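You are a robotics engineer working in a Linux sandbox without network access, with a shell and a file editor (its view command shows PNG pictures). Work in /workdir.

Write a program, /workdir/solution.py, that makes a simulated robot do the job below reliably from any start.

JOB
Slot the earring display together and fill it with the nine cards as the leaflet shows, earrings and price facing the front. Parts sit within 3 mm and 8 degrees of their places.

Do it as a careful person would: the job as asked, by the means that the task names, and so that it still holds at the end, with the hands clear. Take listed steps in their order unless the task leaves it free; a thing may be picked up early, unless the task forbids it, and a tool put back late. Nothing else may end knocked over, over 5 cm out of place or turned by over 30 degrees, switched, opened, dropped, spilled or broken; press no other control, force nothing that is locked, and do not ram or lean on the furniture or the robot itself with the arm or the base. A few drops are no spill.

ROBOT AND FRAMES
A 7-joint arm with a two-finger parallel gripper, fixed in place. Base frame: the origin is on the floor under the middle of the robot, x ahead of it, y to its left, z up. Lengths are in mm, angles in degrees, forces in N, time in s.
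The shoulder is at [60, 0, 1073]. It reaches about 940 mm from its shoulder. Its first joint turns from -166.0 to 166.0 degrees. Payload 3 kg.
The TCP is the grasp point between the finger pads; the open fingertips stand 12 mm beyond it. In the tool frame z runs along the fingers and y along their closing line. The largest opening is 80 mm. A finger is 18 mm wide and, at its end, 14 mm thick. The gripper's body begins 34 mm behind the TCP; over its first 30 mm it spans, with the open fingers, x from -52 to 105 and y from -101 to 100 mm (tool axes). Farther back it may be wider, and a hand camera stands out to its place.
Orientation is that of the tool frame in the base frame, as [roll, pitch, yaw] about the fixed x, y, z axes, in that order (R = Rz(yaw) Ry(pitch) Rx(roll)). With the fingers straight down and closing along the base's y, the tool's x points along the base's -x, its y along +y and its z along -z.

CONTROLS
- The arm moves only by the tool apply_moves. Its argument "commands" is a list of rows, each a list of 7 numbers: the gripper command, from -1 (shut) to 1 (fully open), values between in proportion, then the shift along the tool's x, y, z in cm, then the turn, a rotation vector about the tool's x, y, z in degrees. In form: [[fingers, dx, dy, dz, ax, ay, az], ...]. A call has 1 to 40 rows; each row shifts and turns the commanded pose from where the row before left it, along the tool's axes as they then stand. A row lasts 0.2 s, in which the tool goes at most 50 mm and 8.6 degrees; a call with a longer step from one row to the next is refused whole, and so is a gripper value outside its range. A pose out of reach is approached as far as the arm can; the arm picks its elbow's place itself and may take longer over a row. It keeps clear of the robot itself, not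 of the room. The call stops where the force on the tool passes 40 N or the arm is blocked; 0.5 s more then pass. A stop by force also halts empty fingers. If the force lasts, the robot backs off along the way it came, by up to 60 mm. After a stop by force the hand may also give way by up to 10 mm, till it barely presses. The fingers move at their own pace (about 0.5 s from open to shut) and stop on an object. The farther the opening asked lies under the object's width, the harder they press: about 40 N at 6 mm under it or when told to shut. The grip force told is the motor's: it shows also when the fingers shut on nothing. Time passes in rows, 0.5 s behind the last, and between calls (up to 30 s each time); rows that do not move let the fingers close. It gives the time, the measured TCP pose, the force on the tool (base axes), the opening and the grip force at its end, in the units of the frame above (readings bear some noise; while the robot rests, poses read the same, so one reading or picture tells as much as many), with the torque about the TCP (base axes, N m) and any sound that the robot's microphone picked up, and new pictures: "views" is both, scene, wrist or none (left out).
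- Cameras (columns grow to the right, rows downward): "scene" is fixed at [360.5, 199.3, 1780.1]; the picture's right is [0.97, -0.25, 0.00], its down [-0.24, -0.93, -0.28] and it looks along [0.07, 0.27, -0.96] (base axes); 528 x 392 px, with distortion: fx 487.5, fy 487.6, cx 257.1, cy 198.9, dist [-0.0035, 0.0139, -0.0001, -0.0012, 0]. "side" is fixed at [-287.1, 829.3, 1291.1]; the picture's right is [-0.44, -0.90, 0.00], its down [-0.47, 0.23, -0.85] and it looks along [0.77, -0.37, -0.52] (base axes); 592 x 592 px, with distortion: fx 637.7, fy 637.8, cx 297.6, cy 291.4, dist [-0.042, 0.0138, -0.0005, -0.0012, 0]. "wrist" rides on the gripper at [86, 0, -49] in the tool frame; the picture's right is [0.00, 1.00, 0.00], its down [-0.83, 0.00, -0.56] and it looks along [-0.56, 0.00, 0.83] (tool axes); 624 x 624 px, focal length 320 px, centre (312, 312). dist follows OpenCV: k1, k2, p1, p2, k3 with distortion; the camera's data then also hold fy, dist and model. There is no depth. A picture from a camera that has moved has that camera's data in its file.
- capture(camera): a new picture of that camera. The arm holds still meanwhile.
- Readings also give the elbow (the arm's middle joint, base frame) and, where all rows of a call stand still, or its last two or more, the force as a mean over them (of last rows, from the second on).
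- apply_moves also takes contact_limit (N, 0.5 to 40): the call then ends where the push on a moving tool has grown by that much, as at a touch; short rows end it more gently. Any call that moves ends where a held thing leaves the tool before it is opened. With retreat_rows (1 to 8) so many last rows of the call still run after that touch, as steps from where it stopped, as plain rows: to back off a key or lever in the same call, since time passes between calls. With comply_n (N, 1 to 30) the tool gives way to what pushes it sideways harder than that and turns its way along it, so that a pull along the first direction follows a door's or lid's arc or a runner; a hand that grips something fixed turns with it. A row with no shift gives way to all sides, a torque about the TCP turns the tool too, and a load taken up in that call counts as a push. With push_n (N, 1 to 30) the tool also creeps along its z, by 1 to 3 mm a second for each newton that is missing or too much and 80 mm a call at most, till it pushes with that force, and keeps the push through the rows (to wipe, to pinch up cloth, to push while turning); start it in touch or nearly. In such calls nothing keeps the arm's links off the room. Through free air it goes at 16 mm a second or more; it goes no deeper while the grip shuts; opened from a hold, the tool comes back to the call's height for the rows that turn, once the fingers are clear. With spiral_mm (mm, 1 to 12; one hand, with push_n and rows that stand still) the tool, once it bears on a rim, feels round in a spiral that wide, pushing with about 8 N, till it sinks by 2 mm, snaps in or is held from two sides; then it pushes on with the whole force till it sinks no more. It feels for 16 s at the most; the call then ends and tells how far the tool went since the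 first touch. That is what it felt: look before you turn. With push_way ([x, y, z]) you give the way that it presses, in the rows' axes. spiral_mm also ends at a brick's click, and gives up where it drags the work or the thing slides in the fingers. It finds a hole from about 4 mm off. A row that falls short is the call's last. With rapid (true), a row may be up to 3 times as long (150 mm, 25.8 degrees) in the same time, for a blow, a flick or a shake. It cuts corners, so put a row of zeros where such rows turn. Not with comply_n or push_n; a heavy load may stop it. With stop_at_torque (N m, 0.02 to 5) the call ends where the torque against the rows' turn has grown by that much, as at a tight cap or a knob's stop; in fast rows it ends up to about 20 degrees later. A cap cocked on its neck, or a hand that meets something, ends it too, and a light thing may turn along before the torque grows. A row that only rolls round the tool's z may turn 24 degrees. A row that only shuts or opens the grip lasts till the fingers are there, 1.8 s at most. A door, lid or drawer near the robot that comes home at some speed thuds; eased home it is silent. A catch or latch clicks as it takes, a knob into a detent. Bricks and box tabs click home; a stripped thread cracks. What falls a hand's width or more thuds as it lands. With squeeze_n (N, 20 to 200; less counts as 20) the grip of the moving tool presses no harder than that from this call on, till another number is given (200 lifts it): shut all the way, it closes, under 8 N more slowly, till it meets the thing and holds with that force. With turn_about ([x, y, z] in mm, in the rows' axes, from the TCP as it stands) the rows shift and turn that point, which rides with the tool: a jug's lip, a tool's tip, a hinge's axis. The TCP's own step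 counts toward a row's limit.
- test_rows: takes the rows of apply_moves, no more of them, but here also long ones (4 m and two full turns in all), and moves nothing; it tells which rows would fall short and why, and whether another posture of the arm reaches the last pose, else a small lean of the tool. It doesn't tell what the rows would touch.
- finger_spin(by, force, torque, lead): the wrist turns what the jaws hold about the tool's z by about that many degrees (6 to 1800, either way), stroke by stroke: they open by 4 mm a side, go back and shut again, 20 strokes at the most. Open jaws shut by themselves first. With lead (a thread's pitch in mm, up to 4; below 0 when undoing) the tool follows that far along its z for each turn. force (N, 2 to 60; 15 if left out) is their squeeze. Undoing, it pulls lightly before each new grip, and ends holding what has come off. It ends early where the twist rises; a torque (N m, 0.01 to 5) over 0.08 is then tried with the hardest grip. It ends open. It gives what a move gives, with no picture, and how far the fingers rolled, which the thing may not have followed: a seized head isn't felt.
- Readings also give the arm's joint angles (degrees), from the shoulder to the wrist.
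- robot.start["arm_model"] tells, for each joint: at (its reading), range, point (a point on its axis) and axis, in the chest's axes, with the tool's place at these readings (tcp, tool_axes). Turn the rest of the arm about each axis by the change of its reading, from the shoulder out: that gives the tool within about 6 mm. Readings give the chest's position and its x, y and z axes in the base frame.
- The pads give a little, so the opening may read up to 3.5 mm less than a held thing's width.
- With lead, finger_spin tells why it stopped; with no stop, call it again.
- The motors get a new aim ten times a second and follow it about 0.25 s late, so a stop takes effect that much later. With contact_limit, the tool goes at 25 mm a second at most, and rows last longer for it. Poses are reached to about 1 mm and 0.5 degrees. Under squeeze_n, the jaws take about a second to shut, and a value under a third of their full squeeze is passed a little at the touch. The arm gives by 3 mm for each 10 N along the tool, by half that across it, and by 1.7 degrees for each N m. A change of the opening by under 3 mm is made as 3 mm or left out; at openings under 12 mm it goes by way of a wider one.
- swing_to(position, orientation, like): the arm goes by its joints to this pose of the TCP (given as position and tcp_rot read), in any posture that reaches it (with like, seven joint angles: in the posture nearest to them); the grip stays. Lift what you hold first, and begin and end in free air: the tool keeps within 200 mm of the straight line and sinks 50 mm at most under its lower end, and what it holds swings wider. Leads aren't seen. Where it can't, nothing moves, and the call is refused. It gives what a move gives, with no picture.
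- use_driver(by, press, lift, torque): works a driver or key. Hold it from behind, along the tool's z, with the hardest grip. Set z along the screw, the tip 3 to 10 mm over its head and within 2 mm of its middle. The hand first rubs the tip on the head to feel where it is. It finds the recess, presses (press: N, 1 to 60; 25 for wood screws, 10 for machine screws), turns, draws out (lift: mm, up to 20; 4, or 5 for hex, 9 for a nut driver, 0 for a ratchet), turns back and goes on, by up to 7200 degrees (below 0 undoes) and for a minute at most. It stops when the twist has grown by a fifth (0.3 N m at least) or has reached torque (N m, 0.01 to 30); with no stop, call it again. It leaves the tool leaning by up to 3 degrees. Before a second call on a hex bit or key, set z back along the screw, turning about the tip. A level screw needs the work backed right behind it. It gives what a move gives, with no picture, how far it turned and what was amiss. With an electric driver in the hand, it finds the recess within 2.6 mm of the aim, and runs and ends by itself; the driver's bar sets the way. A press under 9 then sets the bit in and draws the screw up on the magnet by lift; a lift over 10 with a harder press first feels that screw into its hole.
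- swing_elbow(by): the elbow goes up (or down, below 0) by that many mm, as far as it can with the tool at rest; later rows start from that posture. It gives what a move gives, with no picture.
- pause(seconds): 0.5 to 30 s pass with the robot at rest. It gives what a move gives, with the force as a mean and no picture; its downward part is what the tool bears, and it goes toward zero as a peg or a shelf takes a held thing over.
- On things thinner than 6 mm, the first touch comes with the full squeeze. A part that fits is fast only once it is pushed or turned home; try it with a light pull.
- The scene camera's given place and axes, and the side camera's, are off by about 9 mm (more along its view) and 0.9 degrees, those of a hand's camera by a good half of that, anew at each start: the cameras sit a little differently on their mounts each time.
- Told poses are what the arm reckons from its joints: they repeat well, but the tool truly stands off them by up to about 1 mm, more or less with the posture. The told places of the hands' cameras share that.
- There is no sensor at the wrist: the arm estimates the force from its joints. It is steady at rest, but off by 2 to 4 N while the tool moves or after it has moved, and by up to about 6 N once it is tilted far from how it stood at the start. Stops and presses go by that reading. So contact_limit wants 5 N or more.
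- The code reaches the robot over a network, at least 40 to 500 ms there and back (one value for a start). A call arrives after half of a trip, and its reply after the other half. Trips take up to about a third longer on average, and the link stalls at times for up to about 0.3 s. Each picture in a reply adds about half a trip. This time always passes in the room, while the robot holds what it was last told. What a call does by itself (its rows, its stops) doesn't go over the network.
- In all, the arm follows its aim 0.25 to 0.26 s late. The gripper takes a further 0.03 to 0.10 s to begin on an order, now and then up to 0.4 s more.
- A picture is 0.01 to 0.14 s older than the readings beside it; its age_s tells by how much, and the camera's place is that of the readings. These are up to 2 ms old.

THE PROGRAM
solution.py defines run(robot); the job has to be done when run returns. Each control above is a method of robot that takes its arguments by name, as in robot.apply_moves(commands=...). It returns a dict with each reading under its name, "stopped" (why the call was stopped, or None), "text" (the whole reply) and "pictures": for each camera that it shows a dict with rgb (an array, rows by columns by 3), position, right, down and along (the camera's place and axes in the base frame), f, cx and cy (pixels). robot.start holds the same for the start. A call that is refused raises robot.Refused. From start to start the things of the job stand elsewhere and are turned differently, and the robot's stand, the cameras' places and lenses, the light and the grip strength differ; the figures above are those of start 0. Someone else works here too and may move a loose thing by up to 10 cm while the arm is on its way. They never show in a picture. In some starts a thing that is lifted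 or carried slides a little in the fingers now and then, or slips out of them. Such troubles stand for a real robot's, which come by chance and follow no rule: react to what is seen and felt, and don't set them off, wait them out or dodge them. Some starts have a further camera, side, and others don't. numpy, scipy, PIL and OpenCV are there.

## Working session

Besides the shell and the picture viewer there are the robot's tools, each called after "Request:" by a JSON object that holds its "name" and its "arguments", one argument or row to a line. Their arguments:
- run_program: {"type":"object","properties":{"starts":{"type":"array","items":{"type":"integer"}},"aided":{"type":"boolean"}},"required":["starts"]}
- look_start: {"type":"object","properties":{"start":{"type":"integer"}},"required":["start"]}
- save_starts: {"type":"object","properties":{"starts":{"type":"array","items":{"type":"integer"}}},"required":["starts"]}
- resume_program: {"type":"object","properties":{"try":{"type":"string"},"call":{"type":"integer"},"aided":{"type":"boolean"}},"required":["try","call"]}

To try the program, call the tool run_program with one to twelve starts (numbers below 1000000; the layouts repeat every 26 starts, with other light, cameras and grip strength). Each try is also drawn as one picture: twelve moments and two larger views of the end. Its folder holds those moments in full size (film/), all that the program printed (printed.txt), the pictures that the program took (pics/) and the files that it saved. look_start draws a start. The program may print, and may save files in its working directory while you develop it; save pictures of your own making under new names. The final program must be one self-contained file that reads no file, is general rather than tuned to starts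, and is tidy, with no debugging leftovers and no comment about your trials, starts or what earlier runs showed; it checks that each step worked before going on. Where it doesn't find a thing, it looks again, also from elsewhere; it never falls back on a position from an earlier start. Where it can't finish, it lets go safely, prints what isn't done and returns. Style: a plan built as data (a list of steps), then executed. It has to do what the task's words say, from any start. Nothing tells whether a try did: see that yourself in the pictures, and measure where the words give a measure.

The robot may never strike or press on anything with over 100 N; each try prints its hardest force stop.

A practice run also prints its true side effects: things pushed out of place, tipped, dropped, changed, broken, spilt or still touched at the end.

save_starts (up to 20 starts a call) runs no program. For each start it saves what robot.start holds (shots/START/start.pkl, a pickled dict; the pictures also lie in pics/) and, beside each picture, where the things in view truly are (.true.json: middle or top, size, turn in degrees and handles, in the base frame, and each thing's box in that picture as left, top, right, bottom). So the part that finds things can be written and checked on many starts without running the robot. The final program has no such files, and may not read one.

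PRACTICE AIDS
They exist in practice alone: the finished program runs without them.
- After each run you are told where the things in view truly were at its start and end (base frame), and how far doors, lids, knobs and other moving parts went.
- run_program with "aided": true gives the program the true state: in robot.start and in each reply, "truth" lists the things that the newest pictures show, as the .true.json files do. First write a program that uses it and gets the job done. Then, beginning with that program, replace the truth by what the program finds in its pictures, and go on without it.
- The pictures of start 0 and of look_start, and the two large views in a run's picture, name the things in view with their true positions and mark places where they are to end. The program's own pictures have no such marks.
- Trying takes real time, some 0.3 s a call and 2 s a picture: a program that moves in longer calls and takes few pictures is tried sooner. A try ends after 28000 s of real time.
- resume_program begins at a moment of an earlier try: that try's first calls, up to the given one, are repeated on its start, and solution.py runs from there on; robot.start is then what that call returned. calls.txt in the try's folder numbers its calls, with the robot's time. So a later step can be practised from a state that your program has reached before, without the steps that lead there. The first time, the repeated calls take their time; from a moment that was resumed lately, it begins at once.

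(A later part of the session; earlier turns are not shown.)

```bash
cd /workdir && ls && wc -l src/* dev/hooks.py && cat src/a_geom.py
```

```text
__pycache__
build.sh
dev
lg.sh
m1.png
m2.png
pics
runs
shots
solution.py
src
src_v1
src_v2
src_v3
start0
tr.py
v1.png
v2.png
  298 src/a_geom.py
  335 src/b_vision.py
  124 src/c_arm.py
  708 src/d_job.py
   31 dev/hooks.py
 1496 total
"""Slots the earring display together and fills it with the nine cards.

Every part is found by fitting its outline to pictures of the hand camera. It is measured again
in the fingers over its place, set in by feel, and checked in a picture before the next step.
Poses are 4 x 4 matrices. The tray's frame has its origin under the middle of the display's
base, x to the display's right, y to its back and z up. Lengths are in mm, angles in degrees.
"""
from dataclasses import dataclass, replace
from functools import lru_cache
from itertools import chain, islice, product

import cv2
import numpy as np
from numpy.linalg import inv, norm
from scipy.signal import fftconvolve
from scipy.spatial.transform import Rotation


# ---------------------------------------------------------------- poses

def pose(rotation=np.eye(3), place=(0, 0, 0)):
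    T = np.eye(4)
    T[:3, :3], T[:3, 3] = rotation, place
    return T


def shift(x=0.0, y=0.0, z=0.0):
    return pose(place=(x, y, z))


def spin(x=0.0, y=0.0, z=0.0):
    return pose(Rotation.from_rotvec([x, y, z], degrees=True).as_matrix())


def twist(six):
    return shift(*six[:3]) @ spin(*six[3:6])


def twists(sixes):
    T = np.repeat(np.eye(4)[None], len(sixes), 0)
    T[:, :3, :3] = Rotation.from_rotvec(sixes[:, 3:], degrees=True).as_matrix()
    T[:, :3, 3] = sixes[:, :3]
    return T


def typical(poses):
    return pose(poses[0, :3, :3], poses[:, :3, 3].mean(0))


def rotvec(T):
    return Rotation.from_matrix(T[:3, :3]).as_rotvec(degrees=True)


def apply(T, points):
    return np.asarray(points, float) @ T[:3, :3].T + T[:3, 3]


def heading(vector):
    return np.degrees(np.arctan2(vector[1], vector[0]))


def wrap(angle):
    return (angle + 180) % 360 - 180


def levelled(T):
    return shift(*T[:3, 3]) @ spin(z=heading(T[:3, 1]) - 90)


def between(a, b):
    return np.degrees(np.arccos(np.clip(np.dot(a, b) / norm(a) / norm(b), -1, 1)))


def span(reach, step):
    """Evenly spaced values from -reach to reach, 0 among them."""
    return np.arange(-round(reach / step), round(reach / step) + 1) * step


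def grid(*axes):
    return np.stack(np.meshgrid(*axes, indexing="ij"), -1).reshape(-1, len(axes)).astype(float)


def box(x, y, z):
    """Two opposite corners; a single number stands for that much to either side."""
    return np.array([sorted(a) if np.ndim(a) else (-a, a) for a in (x, y, z)], float).T


def clearance(T, boxes, solids):
    """At least how far the boxes at the pose T are from the solids, each a pose with boxes."""
    frames = inv(T) @ np.array([S for S, parts in solids for _ in parts])
    theirs = np.concatenate([parts for _, parts in solids])
    sides = frames[:, :3, :3].transpose(0, 2, 1)
    middles = frames[:, :3, 3] + np.einsum("mi,mij->mj", theirs.mean(1), sides)
    own = np.broadcast_to(np.eye(3), sides.shape)
    slant = np.cross(own[:, :, None], sides[:, None]).reshape(-1, 9, 3)
    axes = np.concatenate([own, sides, slant], 1)
    length = norm(axes, axis=2, keepdims=True)
    axes = np.where(length > 1e-6, axes / np.maximum(length, 1e-6), (0, 0, 1))
    apart = np.abs(axes @ boxes.mean(1).T - axes @ middles[:, :, None])
    apart -= np.abs(axes) @ (boxes[:, 1] - boxes[:, 0]).T / 2
    apart -= np.abs(axes @ frames[:, :3, :3]) @ (theirs[:, 1] - theirs[:, 0])[:, :, None] / 2
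    return apart.max(1).min()


# ---------------------------------------------------------------- the kit

class Shape:
    """A kind of part, with its origin in the middle of its foot, x along it and -y its front.

    edges:   (end, end, normal of one face, normal of the other)
    boxes:   its bulk, for what it hides and what the hand must keep off
    spots:   (point, normal) where its colour shows
    holds:   (x, z) where the middle of the pads may take it, the best first
    width:   between the pads; opening: of the fingers on their way to it
    turns:   about its z, that leave it the same
    holder:  the box of the rack it is delivered in
    foot:    half the length of the edge with which a board stands in its slot
    """

    def __init__(self, name, colour, edges, boxes, spots, holds=(), width=0, opening=0,
                 turns=(0,), holder=None, foot=0, convex=True):
        self.name, self.colour, self.holder, self.convex = name, colour, holder, convex
        self.holds, self.width, self.opening, self.turns = holds, width, opening, turns
        self.edges, self.boxes, self.foot = np.array(edges, float), np.array(boxes), foot
        self.spots = np.array(spots, float)
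        self.corners = np.unique(self.edges[:, :2].reshape(-1, 3), axis=0)
        self.middle = (self.corners.min(0) + self.corners.max(0)) / 2
        self.radius = norm(self.corners - self.middle, axis=1).max()

    def samples(self, step):
        """Points along the edges, with their direction and the normals of both faces."""
        rows = []
        for a, b, n1, n2 in self.edges:
            length = norm(b - a)
            count = max(1, round(length / step))
            rows += [(a + (b - a) * (i + 0.5) / count, (b - a) / length, n1, n2)
                     for i in range(count)]
        return np.array(rows).transpose(1, 0, 2)


def prism(profile, thickness):
    """Edges of a board whose outline runs anticlockwise in x and z."""
    p = np.array(profile, float)
    along = np.roll(p, -1, 0) - p
    out = np.c_[along[:, 1], 0 * along[:, 0], -along[:, 0]] / norm(along, axis=1)[:, None]
    h, edges = thickness / 2, []
    for i, (x, z) in enumerate(p):
        x2, z2 = p[i] + along[i]
        edges += [((x, s * h, z), (x2, s * h, z2), out[i], (0, s, 0)) for s in (-1, 1)]
        edges.append(((x, -h, z), (x, h, z), out[i - 1], out[i]))
    return edges


def board(length, thickness, height):
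    x = length / 2
    return prism([(-x, 0), (x, 0), (x, height), (-x, height)], thickness)


def slot(x, y, z, dx, dy):
    p = [(x + i * dx / 2, y + j * dy / 2, z) for i, j in ((-1, -1), (1, -1), (1, 1), (-1, 1))]
    return [(p[i - 1], p[i], (0, 0, 1), (0, 0, 1)) for i in range(4)]


def hole(radius, facets=12):
    p = [apply(spin(z=360 * k / facets), (radius, 0, 0)) for k in range(facets)]
    return [(p[i - 1], p[i], (0, 0, -1), (0, 0, -1)) for i in range(facets)]


def lathe(profile, facets, axis=(0, 0)):
    """Edges of a round thing whose outline (radius, z) runs from its foot to its top."""
    def at(k, r, z):
        a = 2 * np.pi * k / facets
        return np.array([r * np.cos(a), r * np.sin(a), z])

    steps = np.diff(profile, axis=0)
    out = [(0, -1)] + [np.array([dz, -dr]) / np.hypot(dr, dz) for dr, dz in steps] + [(0, 1)]
    edges = []
    for k, (i, p) in product(range(facets), enumerate(profile)):
        edges.append((at(k, *p), at(k + 1, *p), at(k + 0.5, *out[i]), at(k + 0.5, *out[i + 1])))
        if i:
            edges.append((at(k, *profile[i - 1]), at(k, *p),
                          at(k - 0.5, *out[i]), at(k + 0.5, *out[i])))
    return [(a + (*axis, 0), b + (*axis, 0), n1, n2) for a, b, n1, n2 in edges]


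def face_spots(points, thickness):
    return [((x, s * thickness / 2, z), (0, s, 0)) for x, z in points for s in (-1, 1)]


def top_spots(points, z):
    return [((x, y, z), (0, 0, 1)) for x, y in points]


BASE = Shape(
    "base", "wood",
    board(250, 170, 14) + slot(-90, 15, 13, 6.9, 91.4) + slot(90, 15, 13, 6.9, 91.4)
    + slot(0, -68, 13, 111.4, 4.9)
    + [e for x in (-102, 102) for e in lathe([(3, 14), (3, 23.5)], 12, (x, -66))],
    [box(125, 85, (0, 14))],
    top_spots(product((-115, -40, 40, 115), (-50, 75)), 14))
SIDE = Shape(
    "side", "brown",
    prism([(-45, 0), (45, 0), (45, 10), (60, 10)]
          + [(x + dx, z + dz) for x, z in ((38, 92), (-2, 62), (-42, 32))
             for dx, dz in ((22, 0), (12.7, 0), (11.3, -6), (-11.3, -6), (-12.7, 0), (-18, 0))]
          + [(-60, 10), (-45, 10)], 6),
    [box(45, 3, (0, 26)), box(60, 3, (10, 26)), box((-20, 60), 3, (10, 56)),
     box((20, 60), 3, (10, 86))]
    + [box(x, 3, (z - 8, z)) for x, z in (((-60, -53.5), 32), ((-30.5, -20), 32),
                                          ((-20, -13.5), 62), ((9.5, 20), 62),
                                          ((20, 26.5), 92), ((49.5, 60), 92))],
    face_spots([(-52, 19), (-30, 19), (-12, 49), (10, 49), (0, 25), (28, 79), (52, 79), (52, 50),
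                (52, 22)], 6) + top_spots([(38, 0)], 86)
    + [((60, 0, z), (1, 0, 0)) for z in (25, 50, 75)],
    [(30, 68), (44, 78)], 6, 21, holder=box(62, 10, (0, 10)), foot=45, convex=False)
RAIL = Shape(
    "rail", "wood",
    board(230, 22, 20) + [e for x in (-70, 0, 70) for e in slot(x, 0, 19, 52.8, 2.0)],
    [box(115, 11, (0, 20))],
    top_spots(product((-108, -70, -35, 35, 70, 108), (-6, 6)), 20)
    + face_spots([(x, 11) for x in (-105, -35, 35, 105)], 22),
    [(0, 10), (-35, 10), (35, 10)], 22, 31, turns=(0, 180))
CONE = Shape(
    "cone", "brown", lathe([(12.5, 0), (12.5, 13), (3.5, 48), (1.2, 50)], 24) + hole(3.6),
    [box(10.5, 10.5, (0, 18)), box(7.5, 7.5, (18, 34)), box(4, 4, (34, 50))],
    [((r * c, r * s, z), (c, s, 0.1)) for r, z in ((8, 7), (7, 20), (3, 36))
     for c, s in ((1, 0), (0, 1), (-1, 0), (0, -1))],
    [(0, 12), (0, 16)], 25, 40, turns=range(0, 360, 15))
PLAQUE = Shape(
    "plaque", "purple", board(109.6, 3.6, 33.8), [box(55, 2, (0, 34))],
    [((x, -2, 31), (0, -1, 0)) for x in (-50, -25, 0, 25, 50)]
    + top_spots([(x, 0) for x in (-45, -25, 25, 45)], 34),
    [(0, 34), (-30, 34), (30, 34)], 4, 19, holder=box(60, 8, (0, 10)), foot=55)
CARDS = {colour: Shape(
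    colour + " card", colour, board(52, 1.6, 72),
    [box(26, 0.8, (0, 72)), box((-21, -4), (-5.5, -1), (22, 52)), box((4, 21), (-5.5, -1), (22, 52))],
    face_spots([(-22, 68), (0, 69), (22, 68), (-22, 54), (22, 54), (0, 52), (0, 20)], 1.6)
    + [((26 * s, 0, z), (s, 0, 0)) for z in (20, 40, 60) for s in (-1, 1)],
    [(0, 61.5), (-20, 66), (20, 66)], 1.6, 17, holder=box(38, 8, (0, 12)), foot=26, convex=False)
    for colour in ("pink", "teal", "black")}

# Hue, saturation and value ranges. A hue range may pass through 0.
COLOURS = {
    "mat": ((195, 260), (0.08, 0.60), (0.10, 0.85)),
    "wood": ((27, 75), (0.12, 0.75), (0.28, 1.0)),
    "brown": ((355, 33), (0.42, 1.0), (0.10, 1.0)),
    "pink": ((300, 355), (0.14, 0.80), (0.25, 1.0)),
    "teal": ((155, 200), (0.28, 1.0), (0.12, 1.0)),
    "purple": ((255, 352), (0.20, 1.0), (0.10, 1.0)),
    "black": ((0, 360), (0.0, 0.45), (0.0, 0.36)),
}


def colour_mask(rgb, colour):
    h, s, v = cv2.split(cv2.cvtColor(cv2.GaussianBlur(rgb.astype(np.float32) / 255, (0, 0), 0.8),
                                     cv2.COLOR_RGB2HSV))
    (h0, h1), (s0, s1), (v0, v1) = COLOURS[colour]
    hue = (h >= h0) & (h <= h1) if h0 < h1 else (h >= h0) | (h <= h1)
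    return hue & (s >= s0) & (s <= s1) & (v >= v0) & (v <= v1 + 0.01)


def finger_boxes(gap):
    g = gap / 2
    return np.array([box(x, (s * (g + y0), s * (g + y1)), z) for s in (-1, 1)
                     for x, y0, y1, z in ((9.3, 0, 14.3, (-5.5, 12)), (10, 7, 20, (-14, -5.5)),
                                          (10.5, 10, 27, (-34, -14)))])


HAND_BOXES = np.array([
    box(24, 101, (-50, -34)), box(32, 101, (-140, -50)), box((-53, 0), 26, (-90, -45)),
    box((78, 97), 14, (-80, -45)), box((78, 107), 14, (-80, -56)), box((0, 90), 8, (-100, -64)),
    box(50, 55, (-260, -95))])


@dataclass(eq=False)
class Thing:
    """A part at a pose, with how well that pose fitted the pictures and its guess."""
    shape: Shape
    T: np.ndarray
    racked: bool = False
    quality: float = 0.0
    surprise: float = 0.0

    @property
    def rack(self):
        return levelled(self.T), self.shape.holder[None]

    @property
    def middle(self):
        return apply(self.T, self.shape.middle)

    @property
    def corners(self):
        return apply(self.T, self.shape.corners)

    @property
    def solid(self):
        return self.T, self.shape.boxes
```

```bash
cd /workdir && cat src/b_vision.py
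```

```text
# ---------------------------------------------------------------- seeing

def told_camera(picture):
    u, _, vt = np.linalg.svd(np.array([picture[k] for k in ("right", "down", "along")]).T)
    return pose(u @ vt, picture["position"])


def blocked(eye, points, solids, margin):
    """Which points have one of the solids, grown by margin, in their line of sight."""
    hit = np.zeros(len(points), bool)
    for T, boxes in solids:
        back = inv(T)
        start = apply(back, eye)
        ray = apply(back, points) - start
        ray = np.where(np.abs(ray) < 1e-9, 1e-9, ray)[:, None]
        a, b = (boxes[:, 0] - margin - start) / ray, (boxes[:, 1] + margin - start) / ray
        near, far = np.minimum(a, b).max(2), np.maximum(a, b).min(2)
        hit |= ((near < far) & (near < 1) & (far > 0)).any(1)
    return hit


def facing(sight, n1, n2):
    """Which edge points show, by their faces, and which of them lie on the outline."""
    sight = sight / norm(sight, axis=-1, keepdims=True)
    a, b = (sight * n1).sum(-1), (sight * n2).sum(-1)
    outline, bend = (a > 0) != (b > 0), (n1 * n2).sum(-1)
    return outline | (np.minimum(a, b) > 0.08) & ((bend < 0.4) | (bend > 0.9999)), outline


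def edge_maps(soft):
    """For eight directions: how clear an edge runs that way near each pixel (0 to 1).

    Steps of colour count by how far they stand out of the picture's grain and shading. The
    matrix that scales them so is given too.
    """
    image = np.log(cv2.GaussianBlur(soft, (0, 0), 0.65) + 25)
    gx, gy = (cv2.Sobel(image, cv2.CV_32F, *d) / 4 for d in ((1, 0), (0, 1)))
    grain = np.concatenate([g[::3, ::3].reshape(-1, 3) for g in (gx, gy)])
    for _ in range(6):
        scale = np.linalg.cholesky(inv(grain.T @ grain / len(grain) + 4e-6 * np.eye(3)))
        grain = grain[norm(grain @ scale, axis=1) < 3.5]
    gx, gy = gx @ scale, gy @ scale
    xx, yy, xy = (gx * gx).sum(2), (gy * gy).sum(2), (gx * gy).sum(2)
    strength, way = np.sqrt(np.hypot(xx - yy, 2 * xy)), np.arctan2(2 * xy, xx - yy) / 2
    here, across = np.indices(way.shape)[::-1], np.array([np.cos(way), np.sin(way)])
    ridge = np.all([strength >= cv2.remap(strength, *np.float32(here + k * across),
                                          cv2.INTER_LINEAR) for k in (-1, 1)], 0)
    clear = ridge * np.clip((strength - 2.2) / 4, 0, 1)
    maps = [np.float32(clear * np.clip(-np.cos(2 * way - k * np.pi / 4) * 2.5 - 1.3, 0, 1))
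            for k in range(8)]
    return np.array([cv2.GaussianBlur(cv2.dilate(m, np.ones((3, 3))), (0, 0), 0.8)
                     for m in maps]), scale


class Shot:
    """A picture of the hand camera; mount corrects the camera's told place."""

    def __init__(self, picture, tool, gap, mount):
        self.rgb, self.f = picture["rgb"], picture["f"]
        self.centre = np.array([picture["cx"], picture["cy"]]) - 0.5
        self.size = np.array(self.rgb.shape[1::-1])
        self.told, self.tool, self.mount = told_camera(picture), tool, mount
        self.fingers = (tool, finger_boxes(gap))
        self.soft = cv2.GaussianBlur(self.rgb.astype(np.float32), (0, 0), 0.7)
        self.edges, self.scale = edge_maps(self.soft)
        self.cache = {}

    @property
    def camera(self):
        return self.told @ self.mount

    def project(self, points, camera=None):
        camera = self.camera if camera is None else camera
        q = (points - camera[:3, 3]) @ camera[:3, :3]
        return q[..., :2] / np.maximum(q[..., 2:], 1.0) * self.f + self.centre

    def inside(self, pixels, border=4):
        return ((pixels > border) & (pixels < self.size - 1 - border)).all(-1)

    def lookup(self, image, pixels, *layer):
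        x, y = np.moveaxis(np.clip(np.rint(pixels), 0, self.size - 1).astype(int), -1, 0)
        return image[(*layer, y, x)]

    def mask(self, colour):
        if colour not in self.cache:
            self.cache[colour] = colour_mask(self.rgb, colour)
        return self.cache[colour]

    def open_to_view(self, thing, points, others):
        eye = self.camera[:3, 3]
        rack = [thing.rack] if thing.racked else []
        seen = self.inside(self.project(points))
        seen &= ~blocked(eye, points, [self.fingers] + others + rack, 1.2)
        return seen if thing.shape.convex else seen & ~blocked(eye, points, [thing.solid], -0.75)

    def pixels(self, poses, local):
        """Where the points show, for each of many poses."""
        view = np.float32(inv(self.camera) @ poses)
        q = view[:, :3] @ np.float32(np.c_[local, np.ones(len(local))].T)
        return (q[:, :2] / np.maximum(q[:, 2:], 1.0)).transpose(0, 2, 1) * self.f + self.centre

    def colour_share(self, colour, spots, poses):
        """For poses that lie close together: how many of the spots in view have the colour."""
        sight = apply(inv(typical(poses)), self.camera[:3, 3]) - spots[:, 0]
        shown = (sight * spots[:, 1]).sum(1) > 0.1 * norm(sight, axis=1)
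        pixels = self.pixels(poses, spots[shown, 0])
        inside = self.inside(pixels)
        return (self.lookup(self.mask(colour), pixels) & inside).sum(1) / \
            np.maximum(inside.sum(1), 2.5)

    def edge_share(self, samples, poses):
        """For poses that lie close together: how much of the edges in view the picture shows."""
        usual = typical(poses)
        shown, outline = facing(apply(inv(usual), self.camera[:3, 3]) - samples[0], *samples[2:])
        local, along, weight = samples[0, shown], samples[1, shown], 0.4 + 0.6 * outline[shown]
        way = self.project(apply(usual, local + 0.5 * along)) - self.project(apply(usual, local))
        layer = np.rint(np.arctan2(way[:, 1], way[:, 0]) / (np.pi / 8)).astype(int) % 8
        pixels = self.pixels(poses, local)
        return (self.lookup(self.edges, pixels, layer) * self.inside(pixels)) @ weight / \
            max(weight.sum(), 1)

    def match(self, thing, others, reach):
        """Looks across the thing's edges for the picture's own, up to reach pixels away.

        Gives the edge points in the thing's frame, the pixels found, the directions across,
        which were found, and which lie on the outline.
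        """
        shape = thing.shape
        local, along, n1, n2 = shape.samples(np.clip(shape.radius / 25, 1.5, 3.0))
        R = thing.T[:3, :3].T
        points = apply(thing.T, local)
        shown, outline = facing(self.camera[:3, 3] - points, n1 @ R, n2 @ R)
        shown[shown] = self.open_to_view(thing, points[shown], others)
        local, points, along = local[shown], points[shown], along[shown] @ R
        if not len(local):
            return local, np.zeros((0, 2)), np.zeros((0, 2)), shown[shown], shown[shown]
        pixels = self.project(points)
        way = self.project(points + 0.1 * along) - pixels
        way /= norm(way, axis=1, keepdims=True) + 1e-9
        across = way[:, ::-1] * (-1, 1)
        t = span(reach + 1, 0.5)
        line = pixels[:, None] + t[:, None] * across[:, None]
        profile = sum(cv2.remap(self.soft, (line + k * way[:, None]).astype(np.float32), None,
                                cv2.INTER_LINEAR, borderMode=cv2.BORDER_REPLICATE)
                      for k in (-1, 0, 1)) / 3
        profile = profile / (profile.mean(1, keepdims=True) + 25) @ self.scale
        slope, t = norm(profile[:, 2:] - profile[:, :-2], axis=2), t[2:-2]
        a, b, c = slope[:, :-2], slope[:, 1:-1], slope[:, 2:]
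        peaks = np.where((b >= a) & (b >= c), np.log1p(b) * np.exp(-(t / reach) ** 2 * 0.7), 0)
        i, k = np.arange(len(b)), peaks.argmax(1)
        a, b, c = a[i, k], b[i, k], c[i, k]
        found = (peaks[i, k] > 0) & (b > 1.5)
        offset = t[k] + 0.25 * (a - c) / np.minimum(a - 2 * b + c, -1e-6)
        return local, pixels + np.where(found, offset, 0)[:, None] * across, across, found, \
            outline[shown]


def solve(residuals, start, sigmas, softness):
    """Robust least squares for parameters that lie within about sigmas of zero."""
    x, sigmas = np.array(start, float), np.asarray(sigmas, float)
    for _ in range(4):
        r = residuals(x)
        J = np.array([(residuals(x + 0.01 * e) - r) / 0.01 for e in np.eye(len(x))]).T
        w = 1 / (1 + (r / softness) ** 2) / (4 * softness ** 2)
        x -= np.linalg.solve(J.T @ (J * w[:, None]) + np.diag(sigmas ** -2),
                             J.T @ (w * r) + x / sigmas ** 2)
    return x


def fit(thing, shots, others, sigmas, pivot, reaches=(5, 4, 2.5, 2), firsts=None, mount_sigmas=()):
    """The thing, moved so that its edges meet those in the shots, and rated.

    It shifts along and turns about the pivot's axes, each by about sigmas. firsts holds, for
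    each shot, where to look for the edges at first. With mount_sigmas the correction of the
    camera's mount is fitted too and left in the shots.
    """
    rest, mount = inv(pivot) @ thing.T, shots[0].mount
    x = np.zeros(6 + len(mount_sigmas))
    result = Thing(thing.shape, thing.T, thing.racked)
    for reach in reaches:
        matches = [shot.match(guess, others, reach)
                   for shot, guess in zip(shots, firsts or [result] * len(shots))]

        def residuals(x):
            T = pivot @ twist(x) @ rest
            fix = mount @ twist(x[6:]) if len(x) > 6 else mount
            return np.concatenate([
                ((shot.project(apply(T, local), shot.told @ fix) - pixels) * across).sum(1)[found]
                for shot, (local, pixels, across, found, _) in zip(shots, matches)])

        for softness in (30, 5, 1) if firsts else (max(0.45, reach / 4),):
            x = solve(residuals, x, [*sigmas, *mount_sigmas], softness)
        result.T, firsts = pivot @ twist(x) @ rest, None
        for shot in shots if len(x) > 6 else ():
            shot.mount = mount @ twist(x[6:])
    result.quality, result.surprise = rate(result, shots, others), norm(x[:6] / sigmas)
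    return result


def locate(thing, shots, others, sigmas, pivot=None, tries=1500):
    """The thing where the shots show it best, within about sigmas of where it was thought to be."""
    shape, pivot = thing.shape, thing.T if pivot is None else pivot
    samples = shape.samples(max(3.0, shape.radius / 12))
    views = [(shot, samples[:, shot.open_to_view(thing, apply(thing.T, samples[0]), others)])
             for shot in shots]
    random, kept = np.random.default_rng(0), np.zeros((1, 6))
    for size in (1.3, 0.5, 0.2):
        moves = kept[random.integers(len(kept), size=tries)] + random.normal(0, size, (tries, 6))
        moves = np.concatenate([kept, moves])
        poses = pivot @ twists(moves * sigmas) @ inv(pivot) @ thing.T
        score = np.mean([shot.edge_share(shown, poses)
                         * (0.5 + 0.5 * shot.colour_share(shape.colour, shape.spots, poses))
                         for shot, shown in views], 0) - 0.01 * norm(moves, axis=1)
        best = np.argsort(-score)
        kept = moves[best[:40]]
    guesses = [thing.T, *islice(distinct(poses[best], shape, 1.0), 8)]
    return max((fit(thing, shots, others, sigmas, pivot, (3, 2.5, 2, 2),
                    firsts=[Thing(shape, T, thing.racked)] * len(shots)) for T in guesses),
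               key=lambda t: t.quality - 0.015 * t.surprise)


def rate(thing, shots, others):
    """0 to 1: how much of its outline and of its colour the shots show where it should be."""
    hits, colours = [], []
    for shot in shots:
        local, pixels, across, found, outline = shot.match(thing, others, 2.5)
        near = np.abs(((shot.project(apply(thing.T, local)) - pixels) * across).sum(1)) < 1.2
        layer = np.rint(np.arctan2(across[:, 0], -across[:, 1]) / (np.pi / 8)).astype(int) % 8
        strong = np.clip(shot.lookup(shot.edges, pixels, layer) * 3, 0, 1)
        hits += list((found * near * strong)[outline])
        points = apply(thing.T, thing.shape.spots[:, 0])
        sight = shot.camera[:3, 3] - points
        shown = (sight * (thing.shape.spots[:, 1] @ thing.T[:3, :3].T)).sum(1) > \
            0.15 * norm(sight, axis=1)
        shown &= shot.open_to_view(thing, points, others)
        colours += list(shot.lookup(shot.mask(thing.shape.colour), shot.project(points))[shown])
    if len(hits) < 12:
        return 0.0
    return float(np.mean(hits) * min(1, (sum(colours) + 0.5) / (0.8 * len(colours) + 0.5)))


def rank(shape, shots, turns, places, racked=False):
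    """The likely ones of all poses that a turn and a place make, best first."""
    samples = shape.samples(max(6.0, shape.radius / 8))
    if racked:
        samples = samples[:, samples[0, :, 2] > shape.holder[1, 2] + 1]
    _, tiles = np.unique(places[:, :2] // 50, axis=0, return_inverse=True)
    best = []
    for tile in (places[tiles.ravel() == i] for i in np.unique(tiles)):
        views = [s for s in shots if s.inside(s.project(tile.mean(0)), -30)]
        for turn in turns if 2 * len(views) > len(shots) else ():
            poses = np.repeat(turn[None], len(tile), 0)
            poses[:, :3, 3] += tile
            colour = np.array([s.colour_share(shape.colour, shape.spots, poses) for s in views])
            likely = colour.mean(0) > 0.55
            if likely.any():
                poses = poses[likely]
                score = np.mean([s.edge_share(samples, poses) * (0.5 + 0.5 * share[likely])
                                 for s, share in zip(views, colour)], 0)
                best += [(score[i], poses[i].copy()) for i in np.argsort(-score)[:10]]
    return [T for _, T in sorted(best, key=lambda b: -b[0])[:5000]]


def distinct(ranked, shape, apart):
    """Those poses of a ranking that lie farther than apart from all better ones."""
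    marks = np.full((1, 2, 3), np.inf)
    for T in ranked:
        mark = apply(T, [shape.middle, shape.middle + (0, 0, 20)])
        if norm(mark - marks, axis=2).max(1).min() > apart:
            marks = np.concatenate([marks, mark[None]])
            yield T


MAT_X, MAT_Y, RIM = 392, (-130, 112), 8
TABLE_DROP, TABLE_EDGE = 9, -155


def off_mat(x, y):
    """How far points of the tray's frame lie outside its mat."""
    return np.maximum(np.abs(x) - MAT_X, np.maximum(MAT_Y[0] - y, y - MAT_Y[1]))


def tray_in(picture):
    """Roughly the tray's frame and how well it fits, from a fixed camera's picture.

    The tray shows as a blue mat with the pale base in its middle and its front to the robot.
    """
    step, camera = 6.0, told_camera(picture)
    masks = [colour_mask(picture["rgb"], c).astype(np.float32) for c in ("mat", "wood")]
    xs = span(1100, step)
    offsets = grid(span(450, step), span(450, step))
    side = len(span(450, step))

    def seen_from_above(z):
        q = apply(inv(camera), grid(xs, xs, [z]))
        flat = q[:, :2] / np.maximum(q[:, 2:], 1)
        r2 = np.minimum((flat ** 2).sum(1, keepdims=True), 1)
        k = picture.get("dist", (0, 0))
        pixels = flat * (1 + k[0] * r2 + k[1] * r2 ** 2) * picture["f"] \
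            + (picture["cx"], picture["cy"])
        pixels = pixels.reshape(len(xs), len(xs), 2).astype(np.float32)
        return [cv2.remap(m, pixels, None, cv2.INTER_LINEAR) for m in masks]

    def best_at(z, yaws):
        mat, wood = seen_from_above(z)
        results = []
        for yaw in yaws:
            u, v = (offsets @ spin(z=yaw)[:2, :2]).T.reshape(2, side, side)
            out = off_mat(u, v) + 5
            base = (np.abs(u) < 125) & (np.abs(v) < 85)
            on_mat = 1.0 * (out < 0) - 2.5 * base - 2.0 * ((out > 0) & (out < 40))
            on_wood = 1.0 * base - 1.0 * ((np.abs(u) < 150) & (out < 0) & ~base)
            score = fftconvolve(mat, on_mat[::-1, ::-1], "same") \
                + fftconvolve(wood, on_wood[::-1, ::-1], "same")
            i, j = np.unravel_index(score.argmax(), score.shape)
            T = shift(xs[i], xs[j], z) @ spin(z=yaw)
            if T[:2, 1] @ T[:2, 3] > 0:
                results.append((score[i, j] / (out < 0).sum(), yaw, T))
        return max(results, key=lambda r: r[0], default=(0, 0, np.eye(4)))

    _, yaw, _ = max((best_at(z, range(0, 360, 6)) for z in (650, 800)), key=lambda r: r[0])
    score, _, T = max((best_at(z, yaw + span(4.5, 1.5)) for z in range(550, 951, 20)),
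                      key=lambda r: r[0])
    return T, score


def base_in(shot, near, reach, height, turn):
    """The base as one shot shows it, within that reach, height and turn of the pose near."""
    turns = [spin(z=heading(near[:3, 0]) + a) for a in span(turn, 1.5)]
    places = apply(near, grid(span(reach, 3), span(reach, 3), span(height, height / 8)))
    fits = [fit(Thing(BASE, T), [shot], [], (10, 10, 10, 1.5, 1.5, 3), T, (8, 6, 4, 2))
            for T in islice(distinct(rank(BASE, [shot], turns, places), BASE, 4), 3)]
    return max(fits, key=lambda t: t.quality, default=Thing(BASE, near))
```

```bash
cd /workdir && cat src/c_arm.py && cat dev/hooks.py && cat build.sh lg.sh
```

```text
# ---------------------------------------------------------------- moving

WRIST_MIDDLE, WRIST_RANGE = -45.0, 160.0
CAMERA = (86, 0, -49)
SHOULDER, ARM_LENGTH, HAND_LENGTH, WRIST_OFFSET = np.array([60, 0, 1073]), 716.0, 207.0, 88.0


class Mishap(Exception):
    """Something went wrong that a new look and a new try may mend."""


class Lost(Mishap):
    """A part was looked for everywhere."""


def hand(x, y, z, yaw=0.0, pitch=0.0):
    """A pose of the tool, fingers down. At yaw 0 they close along x and the camera looks to +y.

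    A positive pitch raises the camera's side of the hand.
    """
    return shift(x, y, z) @ spin(z=yaw + 90) @ spin(y=180) @ spin(y=pitch)


def spare_reach(tool):
    """How much farther the arm could stretch with the tool at this pose."""
    x, y, z = apply(inv(tool), SHOULDER)
    return ARM_LENGTH - np.hypot(z + HAND_LENGTH, np.hypot(x, y) - WRIST_OFFSET)


def lean(tool):
    return between(tool[:3, 2], (0, 0, -1))


def backed_off(tool, by):
    """The tool, drawn that far upward along the faces of its pads."""
    up = tool[2, :3] * (1, 0, 1)
    return tool @ shift(*by * up / norm(up))


class Arm:
    """The arm and its camera; held is the part in the fingers, at its pose in the tool frame."""

    def __init__(self, robot):
        self.robot, self.mount = robot, np.eye(4)
        self.opening = min(robot.start["finger_gap"], 80.0)
        self.held, self.held_gap = None, 0.0
        self.read(robot.start)

    def read(self, reply):
        rotation = Rotation.from_euler("xyz", reply["tcp_rot"], degrees=True).as_matrix()
        self.T = pose(rotation, reply["position"])
        self.gap, self.joints = reply["finger_gap"], reply["joint angles"]
        self.stopped = reply["stopped"]
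        if self.held and self.gap < self.held_gap / 4:
            name, self.held = self.held.shape.name, None
            raise Mishap(f"the {name} slipped out of the fingers")

    def wrist_at(self, tool):
        """How far from its middle the last joint would about be with the tool at this pose."""
        return wrap(self.joints[6] - WRIST_MIDDLE + heading(tool[:3, 3]) - heading(self.T[:3, 3])
                    - heading(tool[:3, 1]) + heading(self.T[:3, 1]))

    def path(self, goals, step=40.0, eased=True, start=None):
        """The poses, a row apart, on straight ways through the goals; the wrist never winds up."""
        path = [self.T if start is None else start]
        for goal in goals:
            start = path[-1]
            yaw = self.wrist_at(start) - self.wrist_at(goal) \
                + wrap(heading(goal[:3, 3]) - heading(start[:3, 3]))
            tilt = rotvec(inv(start) @ spin(z=-yaw) @ goal)
            way = goal[:3, 3] - start[:3, 3]
            size = max(norm(way) / step, (abs(yaw) + norm(tilt)) / 8.0)
            count = max(1, int(np.ceil(size * (1.3 if eased else 1))))
            for t in np.arange(1, count + 1) / count:
                t -= 0.3 * eased * np.sin(2 * np.pi * t) / (2 * np.pi)
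                rotation = (spin(z=yaw * t) @ start @ spin(*tilt * t))[:3, :3]
                path.append(pose(rotation, start[:3, 3] + way * t))
        return path

    def follow(self, path, **options):
        steps = [inv(a) @ b for a, b in zip(path, path[1:])]
        rows = [[self.opening / 40 - 1, *map(float, s[:3, 3] / 10), *map(float, rotvec(s))]
                for s in steps]
        for first in range(0, len(rows), 40):
            self.read(self.robot.apply_moves(commands=rows[first:first + 40], **options))
            if self.stopped:
                return False
        miss = inv(path[-1]) @ self.T
        return norm(miss[:3, 3]) < 6 and norm(rotvec(miss)) < 3

    def move(self, *goals, step=40.0):
        """Goes through the poses in free air; tells whether it got to the last."""
        return self.follow(self.path(goals, step))

    def feel(self, goal, limit=7.0, step=5.0):
        """Goes slowly to the pose; tells whether it got there without a touch."""
        return self.follow(self.path([goal], step, eased=False), contact_limit=limit)

    def settle(self, goal, tip, within=0.3, tries=5):
        """Nudges the tool until its point tip is over that point's place in the goal."""
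        for _ in range(tries):
            miss = apply(goal, tip) - apply(self.T, tip)
            tilt = rotvec(goal @ inv(self.T))
            if norm(miss[:2]) < within and abs(miss[2]) < 1 and np.abs(tilt).max() < 0.45:
                return
            tilt = np.where(np.abs(tilt) > 0.25, tilt, 0)
            about = shift(*apply(self.T, tip))
            self.move(shift(*0.75 * miss) @ about @ spin(*0.75 * tilt) @ inv(about) @ self.T)

    def raise_elbow(self):
        """Over many moves the elbow drifts aside, which would cost the arm its reach."""
        if abs(self.joints[2]) > 30:
            self.read(self.robot.swing_elbow(by=300))

    def grip(self, opening):
        self.opening, self.held = opening, None
        self.follow([self.T, self.T])
        self.held_gap = self.gap

    def shot(self):
        picture = self.robot.capture(camera="wrist")["pictures"]["wrist"]
        return Shot(picture, self.T, self.gap, self.mount)


# ======== development hooks
import pickle as _pk, time as _time
_n=[0]; _log=open('log.txt','a'); _job=[None]; _t0=_time.time()
def _fmt(a):
    if isinstance(a,(np.ndarray,tuple,list)) and len(a) and not isinstance(a[0],str): return '('+' '.join('%.1f'%v for v in np.ravel(a))+')'
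    if isinstance(a,(float,np.floating)): return '%.2f'%a
    return str(a)
def note(*a):
    print('[s%d c%d]'%(_n[0],_calls[0]),*map(_fmt,a),file=_log,flush=True)
_calls=[0]
_shot=Arm.shot
def _save_shot(self):
    _r=self.robot.capture(camera='wrist'); s=Shot(_r['pictures']['wrist'],self.T,self.gap,self.mount); _n[0]+=1; _calls[0]+=1; s.n=_n[0]; j=_job[0]
    state=dict(tray=j.tray,loose=[(t.shape.name,t.T,t.racked) for t in j.loose],placed={k:(t.shape.name,t.T) for k,t in j.placed.items()},held=self.held and (self.held.shape.name,self.held.T),emptied=[(t.shape.name,t.T) for t in j.emptied])
    _pk.dump(dict(pic=dict(rgb=s.rgb,f=s.f,cx=312.,cy=312.,position=s.told[:3,3],right=s.told[:3,0],down=s.told[:3,1],along=s.told[:3,2]),tool=s.tool,gap=self.gap,mount=self.mount,state=state,truth=_r.get('truth')),open(f's{_n[0]:03d}.pkl','wb'))
    return s
Arm.shot=_save_shot
_read=Arm.read
def _log_read(self,reply):
    _calls[0]+=1; self.reply=reply
    t=reply.get('text','')
    if (reply['stopped'] and 'as much as was asked' not in t) or 'sound' in t or 'hear' in t: note('   reply:',reply['stopped'],[x for x in t.split(' | ') if 'sound' in x or 'hear' in x],'gap',reply['finger_gap'],'F',np.array(reply['wrist_force']))
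    open('replies.txt','a').write('c%d %s\n'%(_calls[0],t.replace('\n',' | ')))
    _read(self,reply)
Arm.read=_log_read
_init=Job.__init__
def _keep(self,robot):
    _job[0]=self; _init(self,robot)
Job.__init__=_keep
#!/bin/sh
cd /workdir && cat src/a_geom.py src/b_vision.py src/c_arm.py src/d_job.py dev/hooks.py $@ > solution.py && python3 -m py_compile solution.py
#!/usr/bin/env python3
"""lg.sh RUN [all|step]: the steps of a run in which something stood out."""
import sys,re,glob
full=len(sys.argv)>2
for path in sorted(glob.glob(f'/workdir/runs/{sys.argv[1]}')):
    steps=[[]]; print('##',path[14:])
    for l in open(f'{path}/log.txt'):
        tag,_,t=l.strip().partition('] ')
        if t.startswith('=='): steps.append([])
        steps[-1].append((tag[1:],t))
    for st in steps:
        T=[t for _,t in st]; why=[]
        n=lambda k:sum(t.startswith(k) for t in T)
        if n('MISHAP') or n('in (')>3 or n('home')>2 or n('look')>3 or n('stopover') or n('search'): why.append('!')
        num=lambda t:[float(x) for x in re.findall(r'-?\d+\.\d+',t)]
        for t in T:
            v=num(t)
            if t.startswith('in hand') and (abs(v[2])>2 or max(v[6:8])<0.5): why.append('hand z%.1f q%.2f/%.2f'%(v[2],v[6],v[7]))
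            if t.startswith('track') and max(map(abs,v[:2]))>1.5 and v[6]>.7: why.append('track %.1f %.1f'%tuple(v[:2]))
            if t.startswith('support') and (max(map(abs,v[:2]))>1.8 or v[6]<0.8): why.append(t)
            if t.startswith('check') and (v[0]>2.2 or v[2]<0.8): why.append(t)
            if t.startswith('review') and (v[3]>2 or v[5]<0.7): why.append(t[:26]+' %.1f q%.2f'%(v[3],v[5]))
        if full and (sys.argv[2]=='all' or sys.argv[2] in T[0]):
            print(' '.join(f'[{a}] {t[:150]}' if t.startswith(('==','MISHAP','in hand','look')) else t[:150] for a,t in st if not t.startswith(('found','review'))))
        elif why and not full:
            print(T[0][3:].replace(' card of the','').replace(' row','')[:20],f'[{st[0][0]}]',' ; '.join([w for w in why if w!='!'][:5]),'| in',n('in ('),'home',n('home'),'look',n('look'),*[t[7:] for t in T if t.startswith('MISHAP')][:4],*['stopover']*n('stopover'),*['search']*(n('search')>0))
    if not full: print('ins',''.join(str(min(9,sum(t.startswith('in (') for _,t in st))) for st in steps[1:]),'homes',''.join(str(min(9,sum(t.startswith('home') for _,t in st))) for st in steps[1:]),open(f'{path}/printed.txt').read().strip().split('\n')[-1][:60])
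```

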